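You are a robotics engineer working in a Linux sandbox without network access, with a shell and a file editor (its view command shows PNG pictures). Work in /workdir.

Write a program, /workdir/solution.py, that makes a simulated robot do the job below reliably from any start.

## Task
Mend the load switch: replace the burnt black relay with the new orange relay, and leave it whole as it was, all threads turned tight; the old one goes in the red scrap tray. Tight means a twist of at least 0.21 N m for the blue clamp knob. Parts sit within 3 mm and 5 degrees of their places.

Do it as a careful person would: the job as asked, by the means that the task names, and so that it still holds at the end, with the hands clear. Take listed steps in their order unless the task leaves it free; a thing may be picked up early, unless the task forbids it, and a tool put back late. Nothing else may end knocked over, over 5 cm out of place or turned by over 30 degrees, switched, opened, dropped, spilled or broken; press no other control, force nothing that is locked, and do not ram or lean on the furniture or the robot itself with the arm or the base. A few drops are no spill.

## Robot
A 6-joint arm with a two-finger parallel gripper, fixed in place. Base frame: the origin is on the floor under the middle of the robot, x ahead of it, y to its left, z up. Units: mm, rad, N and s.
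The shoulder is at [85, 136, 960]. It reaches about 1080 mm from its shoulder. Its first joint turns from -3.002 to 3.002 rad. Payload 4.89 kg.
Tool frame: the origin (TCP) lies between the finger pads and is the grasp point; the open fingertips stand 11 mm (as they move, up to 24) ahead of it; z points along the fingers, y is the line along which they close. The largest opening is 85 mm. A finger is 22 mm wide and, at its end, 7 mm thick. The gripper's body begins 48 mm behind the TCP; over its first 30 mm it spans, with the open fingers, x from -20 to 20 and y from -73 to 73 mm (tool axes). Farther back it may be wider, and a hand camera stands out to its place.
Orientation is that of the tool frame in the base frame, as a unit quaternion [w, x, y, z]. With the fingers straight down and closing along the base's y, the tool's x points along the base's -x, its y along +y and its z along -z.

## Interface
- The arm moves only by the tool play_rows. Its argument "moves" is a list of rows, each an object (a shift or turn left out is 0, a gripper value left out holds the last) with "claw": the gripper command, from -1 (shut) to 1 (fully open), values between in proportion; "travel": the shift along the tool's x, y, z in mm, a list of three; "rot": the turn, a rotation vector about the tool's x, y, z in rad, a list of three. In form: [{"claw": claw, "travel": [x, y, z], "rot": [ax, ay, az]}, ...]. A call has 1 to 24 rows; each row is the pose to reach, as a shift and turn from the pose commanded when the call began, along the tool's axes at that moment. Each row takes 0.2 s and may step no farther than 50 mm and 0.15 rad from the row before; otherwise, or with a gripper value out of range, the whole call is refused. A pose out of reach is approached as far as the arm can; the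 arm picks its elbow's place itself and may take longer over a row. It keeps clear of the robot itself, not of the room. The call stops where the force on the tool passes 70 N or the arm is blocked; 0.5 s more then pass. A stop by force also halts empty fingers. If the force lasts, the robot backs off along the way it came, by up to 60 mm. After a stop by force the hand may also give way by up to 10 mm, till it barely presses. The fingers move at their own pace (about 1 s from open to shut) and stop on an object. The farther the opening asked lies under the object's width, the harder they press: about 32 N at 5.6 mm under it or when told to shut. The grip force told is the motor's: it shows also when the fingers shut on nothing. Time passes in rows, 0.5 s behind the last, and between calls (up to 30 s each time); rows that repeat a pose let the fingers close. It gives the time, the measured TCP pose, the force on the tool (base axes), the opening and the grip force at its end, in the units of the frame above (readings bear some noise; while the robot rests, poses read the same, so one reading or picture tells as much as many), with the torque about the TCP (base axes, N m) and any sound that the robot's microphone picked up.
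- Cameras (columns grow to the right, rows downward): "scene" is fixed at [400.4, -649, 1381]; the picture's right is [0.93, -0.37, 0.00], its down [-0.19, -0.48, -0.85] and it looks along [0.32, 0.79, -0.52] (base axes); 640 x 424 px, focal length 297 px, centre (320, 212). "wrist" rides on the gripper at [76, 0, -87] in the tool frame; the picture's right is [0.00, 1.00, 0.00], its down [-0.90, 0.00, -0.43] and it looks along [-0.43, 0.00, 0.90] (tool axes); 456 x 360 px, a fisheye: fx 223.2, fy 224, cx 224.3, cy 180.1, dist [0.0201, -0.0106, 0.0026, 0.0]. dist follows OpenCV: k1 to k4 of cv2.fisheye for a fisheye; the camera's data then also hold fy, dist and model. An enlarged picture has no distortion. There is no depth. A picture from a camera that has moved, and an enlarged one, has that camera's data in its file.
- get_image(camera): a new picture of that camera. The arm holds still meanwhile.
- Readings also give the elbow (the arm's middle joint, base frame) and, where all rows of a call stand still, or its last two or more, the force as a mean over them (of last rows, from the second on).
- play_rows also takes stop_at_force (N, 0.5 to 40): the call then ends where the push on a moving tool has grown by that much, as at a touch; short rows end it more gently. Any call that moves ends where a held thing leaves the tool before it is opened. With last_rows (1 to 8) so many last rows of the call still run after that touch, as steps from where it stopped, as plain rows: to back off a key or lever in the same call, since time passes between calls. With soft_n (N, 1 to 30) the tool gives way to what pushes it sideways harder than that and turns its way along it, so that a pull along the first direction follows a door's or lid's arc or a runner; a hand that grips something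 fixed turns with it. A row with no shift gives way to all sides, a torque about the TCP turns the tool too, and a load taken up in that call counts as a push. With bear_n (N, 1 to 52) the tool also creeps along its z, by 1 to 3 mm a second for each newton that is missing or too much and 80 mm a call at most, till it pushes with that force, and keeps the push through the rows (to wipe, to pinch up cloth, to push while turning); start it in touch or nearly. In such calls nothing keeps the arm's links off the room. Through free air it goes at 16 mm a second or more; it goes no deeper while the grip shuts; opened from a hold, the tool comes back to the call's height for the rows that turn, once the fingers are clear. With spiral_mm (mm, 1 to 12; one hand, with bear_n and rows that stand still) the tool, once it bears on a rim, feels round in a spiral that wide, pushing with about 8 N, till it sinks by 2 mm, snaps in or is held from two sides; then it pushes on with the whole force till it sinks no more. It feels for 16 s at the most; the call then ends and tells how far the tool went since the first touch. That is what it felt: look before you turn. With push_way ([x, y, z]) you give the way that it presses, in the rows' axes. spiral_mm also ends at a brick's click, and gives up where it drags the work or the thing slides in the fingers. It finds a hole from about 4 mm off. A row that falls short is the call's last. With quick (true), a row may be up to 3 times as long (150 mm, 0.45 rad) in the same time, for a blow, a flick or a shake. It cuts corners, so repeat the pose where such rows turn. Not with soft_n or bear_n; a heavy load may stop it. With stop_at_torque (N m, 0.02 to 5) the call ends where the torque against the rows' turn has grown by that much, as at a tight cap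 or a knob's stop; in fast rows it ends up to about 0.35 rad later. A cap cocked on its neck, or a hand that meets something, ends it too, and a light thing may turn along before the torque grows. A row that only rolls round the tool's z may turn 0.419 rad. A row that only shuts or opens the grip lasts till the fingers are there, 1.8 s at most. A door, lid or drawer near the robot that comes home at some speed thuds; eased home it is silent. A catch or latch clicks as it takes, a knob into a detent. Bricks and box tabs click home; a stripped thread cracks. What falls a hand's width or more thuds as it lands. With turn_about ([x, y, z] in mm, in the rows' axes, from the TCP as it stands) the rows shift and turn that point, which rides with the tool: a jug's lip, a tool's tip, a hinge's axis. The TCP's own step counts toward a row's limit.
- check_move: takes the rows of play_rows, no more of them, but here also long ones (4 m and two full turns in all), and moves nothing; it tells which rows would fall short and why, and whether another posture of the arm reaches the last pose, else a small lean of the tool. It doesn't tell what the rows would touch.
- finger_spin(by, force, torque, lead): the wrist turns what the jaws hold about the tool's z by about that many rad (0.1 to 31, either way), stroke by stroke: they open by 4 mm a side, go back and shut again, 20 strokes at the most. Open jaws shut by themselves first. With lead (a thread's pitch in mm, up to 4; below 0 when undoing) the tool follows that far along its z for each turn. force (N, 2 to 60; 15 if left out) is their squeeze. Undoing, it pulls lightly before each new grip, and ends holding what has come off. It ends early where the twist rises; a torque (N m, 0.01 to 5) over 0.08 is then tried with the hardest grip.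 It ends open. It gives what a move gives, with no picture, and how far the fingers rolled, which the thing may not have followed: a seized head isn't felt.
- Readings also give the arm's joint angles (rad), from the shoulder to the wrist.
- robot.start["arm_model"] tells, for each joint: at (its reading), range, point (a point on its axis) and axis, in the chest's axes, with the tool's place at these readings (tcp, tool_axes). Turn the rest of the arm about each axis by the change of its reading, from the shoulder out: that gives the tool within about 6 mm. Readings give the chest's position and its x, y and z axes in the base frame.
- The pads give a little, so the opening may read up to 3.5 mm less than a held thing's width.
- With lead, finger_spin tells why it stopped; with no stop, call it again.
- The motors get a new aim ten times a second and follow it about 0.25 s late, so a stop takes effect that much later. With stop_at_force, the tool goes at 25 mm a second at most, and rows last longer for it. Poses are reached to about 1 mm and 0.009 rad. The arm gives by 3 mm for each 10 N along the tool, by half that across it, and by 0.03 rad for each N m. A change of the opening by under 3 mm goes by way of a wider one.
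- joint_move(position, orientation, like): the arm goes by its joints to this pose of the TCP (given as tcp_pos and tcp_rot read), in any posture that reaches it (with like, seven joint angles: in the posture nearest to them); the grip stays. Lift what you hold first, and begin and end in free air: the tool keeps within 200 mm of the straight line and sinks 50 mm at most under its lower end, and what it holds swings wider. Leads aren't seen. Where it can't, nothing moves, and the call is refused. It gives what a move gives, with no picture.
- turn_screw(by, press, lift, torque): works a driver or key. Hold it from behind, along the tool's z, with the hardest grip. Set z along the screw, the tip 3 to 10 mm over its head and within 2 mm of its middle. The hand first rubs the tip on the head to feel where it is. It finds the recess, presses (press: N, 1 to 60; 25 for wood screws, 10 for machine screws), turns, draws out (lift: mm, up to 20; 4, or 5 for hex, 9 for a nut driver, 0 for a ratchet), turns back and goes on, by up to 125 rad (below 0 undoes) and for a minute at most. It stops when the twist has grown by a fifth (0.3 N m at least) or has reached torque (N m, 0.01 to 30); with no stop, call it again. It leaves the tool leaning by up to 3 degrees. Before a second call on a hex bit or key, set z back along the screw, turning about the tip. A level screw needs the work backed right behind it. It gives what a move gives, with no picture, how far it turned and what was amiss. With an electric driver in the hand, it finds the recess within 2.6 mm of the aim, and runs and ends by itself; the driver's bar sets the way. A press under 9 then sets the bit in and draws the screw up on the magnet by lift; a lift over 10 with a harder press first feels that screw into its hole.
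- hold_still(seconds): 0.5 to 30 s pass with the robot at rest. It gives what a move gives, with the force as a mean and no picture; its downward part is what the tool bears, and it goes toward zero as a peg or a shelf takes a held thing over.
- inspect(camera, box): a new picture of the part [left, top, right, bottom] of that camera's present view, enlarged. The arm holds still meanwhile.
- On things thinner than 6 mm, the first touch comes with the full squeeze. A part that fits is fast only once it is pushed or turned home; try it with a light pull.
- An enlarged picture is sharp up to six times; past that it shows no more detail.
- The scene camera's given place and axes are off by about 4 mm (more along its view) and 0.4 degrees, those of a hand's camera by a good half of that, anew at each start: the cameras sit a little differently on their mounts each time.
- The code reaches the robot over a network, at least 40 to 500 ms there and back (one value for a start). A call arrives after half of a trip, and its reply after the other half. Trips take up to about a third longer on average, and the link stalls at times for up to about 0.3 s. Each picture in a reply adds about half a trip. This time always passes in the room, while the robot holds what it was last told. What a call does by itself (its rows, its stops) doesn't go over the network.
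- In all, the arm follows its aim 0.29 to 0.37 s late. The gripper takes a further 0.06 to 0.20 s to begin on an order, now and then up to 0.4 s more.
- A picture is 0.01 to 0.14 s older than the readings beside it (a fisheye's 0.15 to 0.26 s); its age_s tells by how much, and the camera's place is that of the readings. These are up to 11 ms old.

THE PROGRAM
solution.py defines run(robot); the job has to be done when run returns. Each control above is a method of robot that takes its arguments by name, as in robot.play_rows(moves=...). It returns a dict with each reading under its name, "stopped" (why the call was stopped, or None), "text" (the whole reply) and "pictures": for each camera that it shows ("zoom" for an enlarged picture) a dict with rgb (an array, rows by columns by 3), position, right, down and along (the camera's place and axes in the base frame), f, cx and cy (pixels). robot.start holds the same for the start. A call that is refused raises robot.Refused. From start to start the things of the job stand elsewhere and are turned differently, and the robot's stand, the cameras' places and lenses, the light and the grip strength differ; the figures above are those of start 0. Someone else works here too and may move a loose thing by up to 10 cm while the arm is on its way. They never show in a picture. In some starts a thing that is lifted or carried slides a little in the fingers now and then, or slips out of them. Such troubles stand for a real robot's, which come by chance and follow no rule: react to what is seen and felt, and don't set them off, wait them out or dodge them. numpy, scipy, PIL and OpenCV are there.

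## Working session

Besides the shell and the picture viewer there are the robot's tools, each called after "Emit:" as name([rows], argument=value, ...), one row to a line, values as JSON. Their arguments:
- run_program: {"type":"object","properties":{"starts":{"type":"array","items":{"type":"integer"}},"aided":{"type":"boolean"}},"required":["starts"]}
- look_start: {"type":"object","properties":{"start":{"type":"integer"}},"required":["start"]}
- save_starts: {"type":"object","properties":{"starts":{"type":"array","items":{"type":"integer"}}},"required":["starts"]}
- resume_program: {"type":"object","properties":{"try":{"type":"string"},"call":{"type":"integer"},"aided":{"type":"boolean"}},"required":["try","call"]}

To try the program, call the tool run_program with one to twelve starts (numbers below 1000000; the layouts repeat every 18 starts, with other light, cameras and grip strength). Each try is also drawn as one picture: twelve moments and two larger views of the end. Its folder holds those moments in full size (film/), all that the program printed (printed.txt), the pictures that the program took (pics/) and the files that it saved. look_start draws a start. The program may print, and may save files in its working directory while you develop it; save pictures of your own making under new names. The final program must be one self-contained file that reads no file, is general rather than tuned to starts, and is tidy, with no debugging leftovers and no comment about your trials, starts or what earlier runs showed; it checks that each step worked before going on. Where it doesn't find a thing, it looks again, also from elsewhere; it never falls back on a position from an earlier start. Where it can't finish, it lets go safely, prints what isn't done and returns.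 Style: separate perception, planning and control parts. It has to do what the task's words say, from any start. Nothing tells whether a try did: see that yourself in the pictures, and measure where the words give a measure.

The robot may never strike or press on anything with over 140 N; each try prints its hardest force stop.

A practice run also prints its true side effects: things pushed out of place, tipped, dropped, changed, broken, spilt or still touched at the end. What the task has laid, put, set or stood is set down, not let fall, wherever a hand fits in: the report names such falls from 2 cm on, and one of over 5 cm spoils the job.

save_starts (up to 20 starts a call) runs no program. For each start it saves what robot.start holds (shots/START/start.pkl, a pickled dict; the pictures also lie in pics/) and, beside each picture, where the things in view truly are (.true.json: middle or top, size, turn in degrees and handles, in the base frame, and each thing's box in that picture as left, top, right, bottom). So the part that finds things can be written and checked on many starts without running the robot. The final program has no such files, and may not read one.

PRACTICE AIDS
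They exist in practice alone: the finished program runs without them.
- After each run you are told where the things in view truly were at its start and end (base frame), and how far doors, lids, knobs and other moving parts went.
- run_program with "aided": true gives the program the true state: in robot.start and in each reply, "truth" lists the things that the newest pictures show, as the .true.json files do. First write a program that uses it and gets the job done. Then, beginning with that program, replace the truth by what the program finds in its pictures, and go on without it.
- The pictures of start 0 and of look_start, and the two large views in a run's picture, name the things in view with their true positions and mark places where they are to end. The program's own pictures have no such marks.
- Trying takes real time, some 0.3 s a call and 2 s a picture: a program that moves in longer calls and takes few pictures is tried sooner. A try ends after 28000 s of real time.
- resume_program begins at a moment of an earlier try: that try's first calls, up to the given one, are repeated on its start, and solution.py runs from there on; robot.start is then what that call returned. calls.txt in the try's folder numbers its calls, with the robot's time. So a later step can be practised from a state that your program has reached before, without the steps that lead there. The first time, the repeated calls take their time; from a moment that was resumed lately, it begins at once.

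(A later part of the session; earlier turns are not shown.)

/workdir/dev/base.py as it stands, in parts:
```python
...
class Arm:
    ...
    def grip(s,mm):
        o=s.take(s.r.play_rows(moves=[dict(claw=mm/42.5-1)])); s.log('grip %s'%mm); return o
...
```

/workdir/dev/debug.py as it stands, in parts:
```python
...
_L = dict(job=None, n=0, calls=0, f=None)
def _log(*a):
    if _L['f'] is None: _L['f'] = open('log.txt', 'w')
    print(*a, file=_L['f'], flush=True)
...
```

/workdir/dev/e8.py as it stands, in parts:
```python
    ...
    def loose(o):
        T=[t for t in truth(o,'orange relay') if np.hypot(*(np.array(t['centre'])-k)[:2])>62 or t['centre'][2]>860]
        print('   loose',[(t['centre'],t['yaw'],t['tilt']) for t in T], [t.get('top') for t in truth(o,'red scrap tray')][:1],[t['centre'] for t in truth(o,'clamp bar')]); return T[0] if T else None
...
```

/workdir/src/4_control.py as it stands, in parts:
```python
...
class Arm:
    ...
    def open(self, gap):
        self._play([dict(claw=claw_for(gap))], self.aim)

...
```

```bash
cd /workdir && cat src/5_job.py; cat dev/debug.py dev/build.sh dev/lib.py dev/ed.py
```

```text
# ======================================================================================
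# The job
# ======================================================================================

WANTED_TWIST, TWIST_STEP = 0.35, 0.13
KNOB_GAP = 41


class Pilot:
    """Knows where things are and takes the hand over them."""

    def __init__(self, robot):
        self.robot = robot
        self.arm = Arm(robot)
        self.eye = Eye(robot, self.arm)
        self.reach = self.arm.reach
        self.switch = self.room = None
        self.loose = {}
        self.held = self.grip = None

    @property
    def bench(self):
        return self.switch.bench if self.switch else BENCH_HEIGHT

    @property
    def work_yaw(self):
        """The tool's heading for work on the switch: the fingers close across the bar."""
        yaw = yaw_of(self.switch.pose)
        outward = self.reach.bearing(self.switch.point())
        return yaw if abs(wrap(yaw - outward)) > 0.8 else yaw + np.pi

    @property
    def handy_yaw(self):
        """A heading for work on the bench, with the camera toward the robot."""
        inward = self.reach.bearing(self.switch.point()) + np.pi
        return self.work_yaw + wrap(inward - self.work_yaw) / 2

    def blocks(self, but=None):
        return self.switch.blocks() + [(pose, part.size) for part, pose in self.loose.items()
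                                       if part is not but]

    def load(self):
        """Points on the hand and on what it holds, in the tool frame."""
        hand = hand_points(self.arm.gap)
        return np.vstack([hand, place(self.grip, self.held.hull)]) if self.held else hand

    def hover(self, pose):
        """A pose over this one at which the hand and its load pass over the switch."""
        return self.reach.hover(pose, self.load(), self.bench + KNOB_SEAT + KNOB.height + 9)

    def fly(self, goal, gap=None):
        """Go over everything to the pose, or to above it if it is a low one."""
        start, goal = self.hover(self.arm.aim), self.hover(goal)
        if start[2, 3] > self.arm.aim[2, 3] + 2:
            self.arm.move(start, step=20, rest=0)
        for pose in (start, goal):
            if pose[2, 2] > -0.9:
                self.arm.move(self.hover(pointing_down(spot(pose), yaw_of(pose))), rest=0)
        self.arm.move(goal, gap=None if self.held else gap)

    def descend(self, goal, gap=None):
        """Come down to the pose, feeling for things on the bench. True if one was touched."""
        headroom = place(goal, self.load())[:, 2].min() - self.bench
        self.arm.move(raised(goal, max(0, 45 - headroom)), step=25, gap=gap)
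        return headroom < 45 and self.arm.feel(goal, 5, 5)


class Scout(Pilot):
    """Looks for things."""

    def view_from(self, point, yaw, height, lean=(0, 0, 0)):
        pose = swung(pointing_down((*point[:2], self.bench + height), yaw), point, lean)
        self.fly(self.reach.viewpoint(pose), 85)

    def survey(self, point, turn=0.0):
        """A wide picture of the bench around the point, from the robot's side."""
        self.view_from(point, self.reach.bearing(point) + np.pi + turn, 200)
        return self.eye.wide()

    def search(self, point):
        """Wide pictures from over the point and then from around it."""
        for turn in (0, np.pi / 2, -np.pi / 2):
            yield self.survey(point, turn)
        for x in (-170, 170, -300):
            yield self.survey(self.switch.point(x))

    def find_switch(self):
        """Find the switch and calibrate the hand camera on its screws."""
        picture = next(iter(self.robot.get_image(camera='scene')['pictures'].values()))
        hints = switch_hints(View(picture, white_balance(picture['rgb'])))[:3]
        sweep = [(750 * np.cos(a), 750 * np.sin(a), 0) for a in (0, 0.45, 0.9, 1.35, -0.45, -0.9)]
        for point in hints + sweep:
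            guess = spot_switch(self.survey(np.array([*point[:2], self.bench])), self.bench)
            if guess is not None:
                break
        else:
            raise Trouble('the switch is nowhere to be seen')
        self.switch, views = Switch(guess), []
        yaw, along = self.work_yaw, guess[:3, 0]
        toward_robot = wrap(self.reach.bearing(spot(guess)) + np.pi - yaw)
        for turn, shift, height, lean in ((np.pi, 0, 150, 0), (toward_robot, 50, 160, 0),
                                          (0, 60, 160, 0.35), (0, 0, 145, 0)):
            self.view_from(self.switch.point(0, shift, 150), yaw + turn, height, along * lean)
            views.append(self.eye.zoom(place(guess, SCREWS), 14))
        self.switch.pose, self.eye.mount_error = calibrate(views, guess)

    def over_switch(self, x=0.0):
        """Go over the switch and update its pose. Gives the picture."""
        for _ in range(3):
            self.fly(pointing_down(self.switch.point(x), self.work_yaw), 60)
            view = self.eye.zoom(place(self.switch.pose, SCREWS))
            pose = fit_switch(view, self.switch.pose)
            if pose is not None:
                self.switch.pose = pose
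                return view
            poses = (spot_switch(wide, self.bench) for wide in self.search(self.switch.point()))
            self.switch.pose = next((pose for pose in poses if pose is not None), self.switch.pose)
        raise Trouble('the switch cannot be made out')

    def look_round(self):
        """Map the bare bench and note where the new relay stands."""
        view = self.survey(self.switch.point())
        self.room = bare_bench(view, self.switch.pose)
        if self.held is not NEW_RELAY and NEW_RELAY not in self.switch.mounted:
            for pose in spot_part(view, NEW_RELAY, self.switch)[:1]:
                self.loose[NEW_RELAY] = pose

    def find_tray(self):
        """Map of the scrap tray's floor."""
        self.fly(pointing_down(self.switch.point(130, -30), self.work_yaw), 85)
        for view in chain([self.eye.wide()], self.search(self.switch.point(170))):
            tray = red_tray(view, self.switch.pose)
            if tray:
                return tray
        raise Trouble('the scrap tray is nowhere to be seen')

    def sightings(self, part):
        """Rough poses of a loose part: where it was last, then from one wide picture after another."""
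        if part in self.loose:
            yield self.loose[part]
        around = spot(self.loose.get(part, self.switch.pose))
        for view in self.search(around):
            if part is BAR:
                flat = level((*around[:2], self.bench + BAR.height / 2))
                found = [find_bar(view, flat, 150, np.pi / 2)]
            else:
                found = spot_part(view, part, self.switch)
            yield from (pose for pose in found[:2] if pose is not None)

    def look_at(self, part, pose):
        """The part's exact pose if it lies about there, else None."""
        yaw = self.handy_yaw
        if part is BAR:
            yaw = yaw_of(pose) + np.pi * round(wrap(yaw - yaw_of(pose)) / np.pi)
        self.view_from(spot(pose), yaw, max(130, pose[2, 3] - self.bench + 80))
        view = self.eye.zoom(place(pose, part.hull), 20)
        return find_bar(view, pose, 12, 0.1) if part is BAR else fit_resting(view, part, self.switch)

    def locate(self, part):
        """Find the loose part and note its exact pose."""
        for rough in self.sightings(part):
            pose = self.look_at(part, rough)
            if pose is not None and length(spot(pose) - spot(rough)) > 20:
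                pose = self.look_at(part, pose)
            if pose is not None:
                self.loose[part] = pose
                return pose
        raise Trouble(f'the {part.name} is nowhere to be seen')


class Handler(Scout):
    """Takes parts up and puts them down."""

    def close_on(self, part, pose, tool):
        """Come down to the tool pose with open fingers and grip the part."""
        width = width_across(part, pose, tool)
        rise = place(pose, part.hull)[:, 2].max() + 8 - place(tool, hand_points(width))[:, 2].min()
        spare = 2 * clearance(place(tool, hand_points(width)), self.blocks(part)) - 3
        if self.descend(raised(tool, rise), width + np.clip(spare, 6, 1.5 * FINGER_ROOM)):
            raise Trouble(f'the fingers met something over the {part.name}')
        if part in self.loose:
            seen = refit(self.eye.zoom(place(pose, part.hull), 14), part, pose)
            if seen is None:
                raise Trouble(f'the {part.name} is no longer where it was')
            seen = at_height(seen, pose[2, 3])
            pose, tool = seen, frame(spot(seen) - spot(pose)) @ tool
        self.arm.settle(raised(tool, rise), 0.9)
        if self.arm.feel(tool, 3, 6) and self.arm.pose[2, 3] > tool[2, 3] + 3:
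            raise Trouble(f'the fingers met something beside the {part.name}')
        if abs(self.arm.shut() - width) > 4:
            raise Trouble(f'the fingers did not get the {part.name}')
        self.hold(part, pose)

    def hold(self, part, pose):
        self.held, self.grip = part, inverse(self.arm.pose) @ pose
        self.grip[1, 3] = 0
        self.loose.pop(part, None)
        self.switch.mounted.discard(part)

    def let_go(self):
        self.held = self.grip = None
        self.arm.open(self.arm.gap + 1.3 * FINGER_ROOM)

    def gauge(self):
        """Check that the part is still held, and see how it sits in the fingers now."""
        part = self.held
        if self.arm.gap < min(part.size) - 5:
            raise Dropped(f'the {part.name} is not in the fingers')
        if part is not BURNT_RELAY:
            view = self.eye.zoom(place(self.arm.pose @ self.grip, part.hull), 14)
            grip = fit_held(view, part, self.grip, self.arm.gap)
            if grip is not None:
                self.grip = grip

    def pick_up(self, part, pose):
        tool = plan_grasp(part, pose, self.reach, self.blocks(part), self.handy_yaw)
        self.fly(tool, 60)
        self.close_on(part, pose, tool)

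    def set_down(self, target):
        """Carry the held part to the target and let go once it stands there."""
        part = self.held
        self.fly(target @ inverse(self.grip))
        self.gauge()
        tool = target @ inverse(self.grip)
        touched = self.descend(raised(tool, 8)) or self.arm.feel(raised(tool, -8), 1.5, 3)
        if not touched or self.arm.pose[2, 3] > tool[2, 3] + 12:
            self.room = None
            raise Trouble(f'the {part.name} found no firm place')
        self.loose[part] = at_height(self.arm.pose @ self.grip, target[2, 3])
        self.let_go()

    def parking(self, part, grip):
        """A free place for the part; the one for the knob leaves room for the bar."""
        blocks = self.blocks(part)
        if part is KNOB and BAR in self.switch.mounted:
            seat = self.switch.seat(BAR)
            blocks.append((self.parking(BAR, inverse(grasp(BAR, seat, self.work_yaw)) @ seat),
                           BAR.size))
        liked = self.switch.point({KNOB: 60, BAR: 0}.get(part, -130), -90)
        return plan_parking(part, grip, self.room, blocks, self.reach, self.work_yaw, liked)

    def park(self):
        """Put the held part down on the bare bench."""
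        if self.room is None:
            self.look_round()
        self.set_down(self.parking(self.held, self.grip))

    def put_aside(self, part):
        """See to it that a part that has come off lies on the bench, clear of the switch."""
        if self.held is not part:
            pose = self.locate(part)
            if underside(part, pose) < self.bench + 8 and pose[2, 3] < self.bench + 16:
                return
            self.pick_up(part, pose)
        self.park()

    def fetch(self, part):
        """Get the part into the fingers fit to be mounted, putting it down in between as needed."""
        for _ in range(5):
            if self.held is not part:
                self.pick_up(part, self.locate(part))
            if is_fit_to_mount(part, self.grip):
                return
            self.park()
        raise Trouble(f'the {part.name} cannot be gripped upright')

    def insert(self, entry, lift=0.0):
        """Lower the held part to lift above its seat. It meets its guides entry higher."""
        part = self.held
        self.over_switch(0 if part in (KNOB, BAR) else self.switch.socket)
        self.gauge()
        tool = tool_for(part, self.switch.seat(part, lift), self.grip, self.work_yaw)
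        self.arm.move(raised(tool, entry + 14), step=15, rest=0)
        if not self.arm.feel(raised(tool, entry + 3), 3):
            self.arm.settle(raised(tool, entry + 3))
            self.arm.feel(raised(tool, -4), 1.2)
        if self.arm.pose[2, 3] > tool[2, 3] + 2.5:
            self.arm.bear(8, spiral=4)
        if self.arm.pose[2, 3] > tool[2, 3] + 2.5:
            raise Trouble(f'the {part.name} does not go into its place')

    def back_off(self):
        """Come up from whatever the hand was at, opening it unless it carries a part."""
        if not self.held:
            self.arm.open(max(self.arm.gap + 6, 30))
        self.arm.move(self.hover(self.arm.aim), step=20, rest=0)

    # ---- The knob on its thread ------------------------------------------------------

    def knob_tool(self, lift, yaw):
        """Tool pose for gripping the knob that is this far above its seat."""
        return grasp(KNOB, self.switch.seat(KNOB, np.clip(lift, 0, THREAD_LENGTH)), yaw)

    def straddle_knob(self, lift):
        """Bring the open fingers down on both sides of the knob on its stud."""
        self.over_switch()
        tool = self.knob_tool(lift, self.work_yaw)
        self.arm.move(raised(tool, 20), gap=KNOB_GAP)
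        self.arm.settle(raised(tool, 20))
        if self.arm.feel(tool, 3, 6):
            raise Trouble('the fingers met something on the way to the knob')

    def regrip_knob(self, way, lift):
        """Take a fresh grip on the knob to turn it that way (+1 is clockwise)."""
        self.arm.open(KNOB_GAP)
        sink = self.arm.aim[2, 3] - self.knob_tool(lift, 0)[2, 3]
        self.arm.roll(-way * self.arm.roll_room(-way), sink)
        self.arm.settle(self.knob_tool(lift, yaw_of(self.arm.aim)), 0.9)
        if not 26 < self.arm.shut() < 32:
            raise Trouble('the knob is not on its stud')

    def spin_knob(self, way, **options):
        """Turn the gripped knob as far as the wrist goes. Gives how far its thread has lifted it."""
        before, angle = self.arm.angles[-1], way * self.arm.roll_room(way)
        self.arm.roll(angle, angle / (2 * np.pi) * THREAD_PITCH, **options)
        return (before - self.arm.angles[-1]) / (2 * np.pi) * THREAD_PITCH

    def knob_is_caught(self):
        """Pull lightly on the gripped knob; one that is off its thread comes up."""
        start = self.arm.aim
        caught = self.arm.feel(raised(start, 4), 1, 4)
        if caught:
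            self.arm.move(at_height(self.arm.aim, start[2, 3]), rest=0)
        return caught

    def unscrew_knob(self):
        self.straddle_knob(self.switch.knob_lift)
        for _ in range(14):
            self.regrip_knob(-1, self.switch.knob_lift)
            self.switch.knob_lift += self.spin_knob(-1)
            if self.switch.knob_lift > THREAD_LENGTH - 1 and not self.knob_is_caught():
                self.hold(KNOB, self.switch.seat(KNOB, THREAD_LENGTH + 4.5))
                return
        raise Trouble('the knob does not come off')

    def screw_knob_down(self):
        """Spin the knob until it resists, then go on in small steps. Gives the twist reached."""
        twists = [0.0] * 3
        self.straddle_knob(self.switch.knob_lift)
        for _ in range(12):
            self.regrip_knob(1, self.switch.knob_lift)
            if max(twists[-3:]) < 0.12:
                self.switch.knob_lift += self.spin_knob(1, stop_at_torque=0.12)
            while self.arm.roll_room(1) > TWIST_STEP:
                self.arm.roll(TWIST_STEP)
                self.switch.knob_lift -= TWIST_STEP / (2 * np.pi) * THREAD_PITCH
                twists.append(self.arm.twist)
                if np.mean(twists[-3:]) >= WANTED_TWIST:
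                    self.arm.open(KNOB_GAP)
                    return np.mean(twists[-3:])
        raise Trouble('the knob does not get tight')


class Job(Handler):
    """The steps of the repair. Each can be begun again from wherever it was broken off."""

    def remove_knob(self):
        if KNOB in self.switch.mounted:
            self.look_round()
            self.unscrew_knob()
        self.put_aside(KNOB)

    def remove_bar(self):
        if BAR in self.switch.mounted:
            self.look_round()
            self.over_switch()
            seat = self.switch.seat(BAR)
            self.close_on(BAR, seat, grasp(BAR, seat, self.work_yaw))
            if self.arm.feel(raised(self.arm.aim, STUD_TOP - BAR_SEAT + 3), 3, 10):
                raise Trouble('the clamp bar sticks on its posts')
        self.put_aside(BAR)

    def scrap_burnt_relay(self):
        if BURNT_RELAY in self.switch.mounted:
            orange = socket_colours(self.over_switch(20), self.switch.pose)
            self.switch.socket = SOCKETS[orange.argmin()]
            seat = self.switch.seat(BURNT_RELAY)
            self.close_on(BURNT_RELAY, seat, grasp(BURNT_RELAY, seat, self.work_yaw))
            if self.arm.feel(raised(self.arm.aim, 15), 2, 25):
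                raise Trouble('the burnt relay sticks in its socket')
        elif not self.held:
            self.pick_up(BURNT_RELAY, self.locate(BURNT_RELAY))
        self.set_down(plan_scrapping(self.find_tray(), self.grip, self.reach, self.work_yaw))

    def fit_new_relay(self):
        self.fetch(NEW_RELAY)
        self.insert(7)
        self.arm.bear(12)
        self.switch.mounted.add(NEW_RELAY)
        self.let_go()

    def fit_bar(self):
        self.fetch(BAR)
        self.insert(STUD_TOP - BAR_SEAT)
        self.switch.mounted.add(BAR)
        self.let_go()

    def fit_knob(self):
        self.fetch(KNOB)
        self.insert(STUD_TOP - THREAD_START, THREAD_LENGTH)
        angle = min(self.arm.roll_room(1), 4.5)
        sink = angle / (2 * np.pi) * THREAD_PITCH
        self.arm.orbit(self.switch.point(), angle, sink + 0.5)
        if not self.knob_is_caught():
            raise Trouble('the knob does not catch its thread')
        self.switch.knob_lift = THREAD_LENGTH - sink
        self.switch.mounted.add(KNOB)
        self.let_go()

    def tighten_knob(self):
        print(f'The knob is tight with {self.screw_knob_down():.2f} N m.')

    def attempt(self, step, tries=5):
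        """Do the step, backing off and beginning again after each trouble. True if it is done."""
        for _ in range(tries):
            try:
                step()
                return True
            except Trouble as trouble:
                print(f'{step.__name__.replace("_", " ")}: {trouble}')
                if isinstance(trouble, Dropped) and self.held:
                    self.loose[self.held] = self.arm.pose @ self.grip
                    self.held = self.grip = None
                self.back_off()
        return False

    def mend(self):
        steps = [self.find_switch, self.remove_knob, self.remove_bar, self.scrap_burnt_relay,
                 self.fit_new_relay, self.fit_bar, self.fit_knob, self.tighten_knob]
        for index, step in enumerate(steps):
            if not self.attempt(step):
                print('Not done:', ', '.join(s.__name__.replace('_', ' ') for s in steps[index:]))
                break
        self.survey(self.switch.point())


def run(robot):
    Job(robot).mend()


# ---- dev only ----
import pickle as _pk, traceback as _tb
np.set_printoptions(precision=1, suppress=True, linewidth=200)
_L = dict(job=None, n=0, calls=0, f=None)
def _log(*a):
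    if _L['f'] is None: _L['f'] = open('log.txt', 'w')
    print(*a, file=_L['f'], flush=True)
def _uv(p):
    j = _L['job']
    return np.asarray(p) if j.switch is None else place(inverse(j.switch.pose), p)
def _ps(T):
    if T is None: return 'None'
    return '%s y%.1f t%.1f' % (spot(T), np.degrees(yaw_of(T)), np.degrees(np.arccos(np.clip(T[2, 2], -1, 1))))
_play0 = Arm._play
def _play(self, rows, end, **o):
    _L['calls'] += 1
    if _L['calls'] > 700: raise SystemError('too many calls')
    try: return _play0(self, rows, end, **o)
    finally:
        r = self.reply; m = inverse(end) @ self.pose
        _log('  %6.1f %s n%d' % (r['clock'], '>'.join([f.name for f in _tb.extract_stack()[:-1] if f.name[0] != '_'][-2:]), len(rows)), _uv(spot(self.pose)), 'y%.0f' % np.degrees(yaw_of(self.pose)), 'e', spot(m), 'F', self.force, 'M%.2f' % r['moment'][2], 'g', r['finger_gap'], r.get('heard') or '', (r['stopped'] or '').replace('the force on the tool changed by as much as was asked', 'TOUCH').split('; the commanded pose')[0][:200], [l for l in r['text'].split('\n') if l.split(':')[0] not in ('clock', 'tcp_pos', 'tcp_rot', 'force', 'moment', 'finger_gap', 'gripper_force', 'joint angles', 'elbow', 'chest position', 'chest axes', 'stopped', 'heard')] if 'bear_n' in o else '')
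Arm._play = _play
_view0 = Eye._view
def _view(self, reply):
    v = _view0(self, reply); j = _L['job']; _L['n'] += 1
    who = [f.name for f in _tb.extract_stack()[:-1] if f.name[0] != '_' and f.name not in ('zoom', 'wide')][-1]
    name = 'v%03d_%s' % (_L['n'], who)
    _pk.dump(dict(pic=next(iter(reply['pictures'].values())), tool=v.tool, offset=np.median(self.offsets, 0), gains=self.gains, mount=self.mount_error, switch=j.switch and j.switch.pose, state=j.switch and (j.switch.socket, [p.name for p in j.switch.mounted]), held=j.held and j.held.name, grip=j.grip, truth=reply.get('truth'), gap=j.arm.gap), open(name + '.pkl', 'wb'))
    _log(name, [(t['name'][:7], t.get('centre'), t.get('yaw'), t.get('tilt')) for t in reply.get('truth') or [] if 'centre' in t and who in ('gauge', 'look_at', 'close_on') and length((np.array(t['centre']) - spot(v.tool))[:2]) < 45 and t['name'][:4] != 'load'])
    return v
Eye._view = _view
def _wrap(name, show):
    f = globals()[name]
    def g(*a, **k):
        r = f(*a, **k); _log('   ', name, show(r, *a)); return r
    globals()[name] = g
_wrap('calibrate', lambda r, *a: (_ps(r[0]), r[1] * [1, 1, 1, 1e3, 1e3, 1e3]))
_wrap('fit_switch', lambda r, *a: _ps(r))
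_wrap('fit_resting', lambda r, *a: _ps(r))
_wrap('refit', lambda r, *a: _ps(r))
_wrap('find_bar', lambda r, *a: _ps(r))
_wrap('fit_held', lambda r, v, p, g, gap: (_ps(g), '->', _ps(r), 'world', r is not None and _ps(v.tool @ r)))
_at0 = Job.attempt
def _at(self, step, *a):
    _L['job'] = self; _log('==', step.__name__); return _at0(self, step, *a)
Job.attempt = _at
_run0 = run
def run(robot):
    try: _run0(robot)
    except Exception: print(_tb.format_exc()[-900:])
    print('END t', _L['job'].arm.reply['clock'], 'calls', _L['calls'], 'pics', _L['n'])
#!/bin/sh
cd /workdir; cat src/1_head.py src/2_perception.py src/2b_parts.py src/3_planning.py src/4_control.py src/5_job.py > solution.py
[ "$1" = dbg ] && cat dev/debug.py >> solution.py
python3 -m py_compile solution.py && wc -l solution.py
import sys,time,glob,pickle,json; sys.path.insert(0,'/workdir/dev')
exec(''.join(open('/workdir/src/'+f).read() for f in('1_head.py','2_perception.py','2b_parts.py','3_planning.py')))
from mont import mont
np.set_printoptions(precision=2,suppress=True,linewidth=170)
def V(pat):
    out=[]
    for f in sorted(glob.glob('/workdir/runs/'+pat+'*.pkl')):
        d=pickle.load(open(f,'rb')); v=View(d['pic'],d['gains'],d['tool'],d['offset']).remount(d['mount']); v.d=d; v.sw=d['switch'] is not None and (Switch(d['switch'],d['state'][0],0,{p for p in (KNOB,BAR,NEW_RELAY,BURNT_RELAY) if p.name in d['state'][1]}) if d.get('state') else Switch(d['switch'],23,0,set())); v.name=f.split('runs/')[1][:-4]; out.append(v)
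    return out
def draw(v,part=None,T=None,im=None):
    im=v.rgb.clip(0,255).astype(np.uint8).copy() if im is None else im
    if T is not None:
        for p in v.project(place(T,visible_edges(v,T,part)[0])): cv2.circle(im,tuple((p*16).clip(-9999,19999).astype(int).tolist()),10,(0,255,255),-1,cv2.LINE_AA,4)
    return im
def tr(v,name): return [t for t in v.d['truth'] or [] if t['name'].startswith(name)]
def ps(T): return 'None' if T is None else '%s y%.1f t%.1f'%(spot(T),np.degrees(yaw_of(T)),np.degrees(np.arccos(np.clip(T[2,2],-1,1))))
def edit(f,*pairs):
    p='/workdir/src/'+f; s=open(p).read()
    for a,b in zip(pairs[::2],pairs[1::2]):
        if isinstance(a,tuple):
            i=s.index(a[0]); j=s.index(a[1],i) if a[1] else len(s); s=s[:i]+b+s[j:]
        else:
            assert s.count(a)==1,(f,a,s.count(a)); s=s.replace(a,b)
    open(p,'w').write(s)
```

Emit:
run_program(starts=[8,15], aided=true)

```text
start 8: the program ran to its end; ended at 417 s after 198 calls; force stops 0; side effects: none; picture: runs/018_start8/film.png
truly, at the start (base frame, mm): clamp bar middle [598.0, 555.0, 874.0], turned -45.0 degrees; orange relay middle [558.0, 595.0, 852.0], turned -45.0 degrees; orange relay middle [581.0, 571.0, 852.0], turned -45.0 degrees; orange relay middle [462.0, 807.0, 817.0], turned -96.0 degrees; orange relay middle [637.0, 515.0, 852.0], turned -45.0 degrees; blue clamp knob middle [598.0, 555.0, 887.0], turned -45.0 degrees; burnt black relay middle [614.0, 539.0, 852.0], turned -45.0 degrees; red scrap tray top [760.0, 392.0, 804.0], turned -45.0 degrees; blue spares tray middle [442.0, 711.0, 805.0], turned -45.0 degrees
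truly, at the end (base frame, mm): clamp bar middle [598.0, 554.0, 874.0], turned -45.0 degrees; orange relay middle [558.0, 594.0, 852.0], turned -45.0 degrees; orange relay middle [581.0, 571.0, 852.0], turned -45.0 degrees; orange relay middle [614.0, 538.0, 852.0], turned -45.0 degrees; orange relay middle [637.0, 515.0, 852.0], turned -45.0 degrees; blue clamp knob middle [598.0, 555.0, 887.0], turned -8.0 degrees; burnt black relay middle [762.0, 393.0, 821.0], turned -45.0 degrees; red scrap tray top [760.0, 392.0, 804.0], turned -45.0 degrees; load switch middle [598.0, 555.0, 845.0], turned -45.0 degrees; spare radio module with the yellow sticker middle [646.0, 695.0, 807.0], turned -48.0 degrees; spare radio module with the orange sticker middle [681.0, 726.0, 807.0], turned -44.0 degrees; black module tray middle [679.0, 728.0, 804.0], turned -45.0 degrees; coin cell tester middle [792.0, 608.0, 811.0], turned -45.0 degrees; blue spares tray middle [442.0, 711.0, 805.0], turned -45.0 degrees; red scrap tray middle [760.0, 392.0, 805.0], turned -45.0 degrees; spare radio module with the blue sticker middle [716.0, 757.0, 807.0], turned -40.0 degrees
truly, parts that move: START key slides from 0 (shut) to 2 (open) mm: -0 at the start, -0 to -0 on the way, -0 at the end; tester contact arm turns from -40 (shut) to 0 (open) degrees: -40 at the start, -40 to -40 on the way, -40 at the end; jig turn catch turns from 0 (shut) to 90 (open) degrees: 90 at the start, 90 to 90 on the way, 90 at the end; jig clamp turns from 0 (shut) to 105 (open) degrees: 105 at the start, 105 to 105 on the way, 105 at the end
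The knob is tight with 0.38 N m.
END t 415.9 calls 170 pics 27

start 15: the program ran to its end; ended at 432 s after 208 calls; force stops 0; side effects: none; picture: runs/018_start15/film.png
truly, at the start (base frame, mm): clamp bar middle [704.0, 590.0, 874.0], turned -45.0 degrees; orange relay middle [664.0, 630.0, 852.0], turned -45.0 degrees; orange relay middle [687.0, 607.0, 852.0], turned -45.0 degrees; orange relay middle [463.0, 797.0, 817.0], turned -9.0 degrees; burnt black relay middle [720.0, 574.0, 852.0], turned -45.0 degrees; red scrap tray top [866.0, 428.0, 804.0], turned -45.0 degrees
truly, at the end (base frame, mm): clamp bar middle [704.0, 589.0, 874.0], turned -45.0 degrees; orange relay middle [664.0, 630.0, 852.0], turned -45.0 degrees; orange relay middle [687.0, 607.0, 852.0], turned -45.0 degrees; orange relay middle [720.0, 574.0, 852.0], turned -45.0 degrees; orange relay middle [743.0, 551.0, 852.0], turned -45.0 degrees; blue clamp knob middle [704.0, 590.0, 887.0], turned -10.0 degrees; burnt black relay middle [850.0, 431.0, 821.0], turned -45.0 degrees; red scrap tray top [866.0, 428.0, 804.0], turned -45.0 degrees; load switch middle [704.0, 590.0, 845.0], turned -45.0 degrees; spare radio module with the yellow sticker middle [752.0, 730.0, 807.0], turned -48.0 degrees; spare radio module with the orange sticker middle [787.0, 762.0, 807.0], turned -44.0 degrees; black module tray middle [785.0, 764.0, 804.0], turned -45.0 degrees; coin cell tester middle [898.0, 643.0, 811.0], turned -45.0 degrees; blue spares tray middle [548.0, 746.0, 805.0], turned -45.0 degrees; red scrap tray middle [866.0, 428.0, 805.0], turned -45.0 degrees; spare radio module with the blue sticker middle [822.0, 793.0, 807.0], turned -40.0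 degrees
truly, parts that move: jig clamp turns from 0 (shut) to 105 (open) degrees: 105 at the start, 105 to 105 on the way, 105 at the end; START key slides from 0 (shut) to 2 (open) mm: -0 at the start, -0 to -0 on the way, -0 at the end; tester contact arm turns from -40 (shut) to 0 (open) degrees: -40 at the start, -40 to -40 on the way, -40 at the end
The knob is tight with 0.40 N m.
END t 431.9 calls 180 pics 27
```

```bash
cd /workdir && python3 - <<'E'
p='dev/debug.py'; s=open(p).read()
s=s.replace("_log('  %6.1f %s n%d' % (r['clock'],","_log('  c%d %6.1f %s n%d' % (_L['c'], r['clock'],")
s=s.replace("_L = dict(job=None, n=0, calls=0, f=None)","_L = dict(job=None, n=0, calls=0, f=None, c=0, states={}, step=None)")
s=s.replace("_L['job'] = self; _log('==', step.__name__)","_L['job'] = self; _L['step'] = step.__name__; _log('==', step.__name__)")
s=s[:s.index("_run0 = run")]+'''_print0 = print
def print(*a, **k):
    _print0(*a, **k)
    if 'file' not in k: _log('!!', *a)
def _snap():
    j = _L['job']
    if j is None or j.switch is None: return
    s = j.switch
    _L['states'][_L['c']] = dict(step=_L['step'], pose=s.pose.copy(), socket=s.socket, lift=s.knob_lift, mounted=[p.name for p in s.mounted], loose={p.name: T.copy() for p, T in j.loose.items()}, held=j.held and j.held.name, grip=None if j.grip is None else j.grip.copy(), aim=j.arm.aim.copy(), offsets=list(j.eye.offsets), mount=j.eye.mount_error.copy())
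class _Proxy:
    def __init__(self, robot): self._r = robot; self.start = robot.start; self.Refused = robot.Refused
    def __getattr__(self, name):
        f = getattr(self._r, name)
        def g(**k):
            _snap(); _L['c'] += 1
            return f(**k)
        return g
_run0 = run
def run(robot):
    robot = _Proxy(robot)
    try: _run0(robot)
    except Exception: print(_tb.format_exc()[-900:])
    _snap(); _pk.dump(dict(start=robot.start, states=_L['states']), open('states.bin', 'wb'))
    print('END t', _L['job'].arm.reply['clock'], 'calls', _L['c'], 'pics', _L['n'])
'''
open(p,'w').write(s)
E
dev/build.sh dbg; head -5 runs/018_start8/calls.txt; du -sh runs; df -h /workdir | tail -1
```

```text
1643 solution.py
1 0.2 s get_image
2 4.0 s play_rows
3 4.3 s get_image
4 8.3 s play_rows
5 8.6 s inspect
623M	runs
/dev/vda        252G  2.1G   80G   3% /
```

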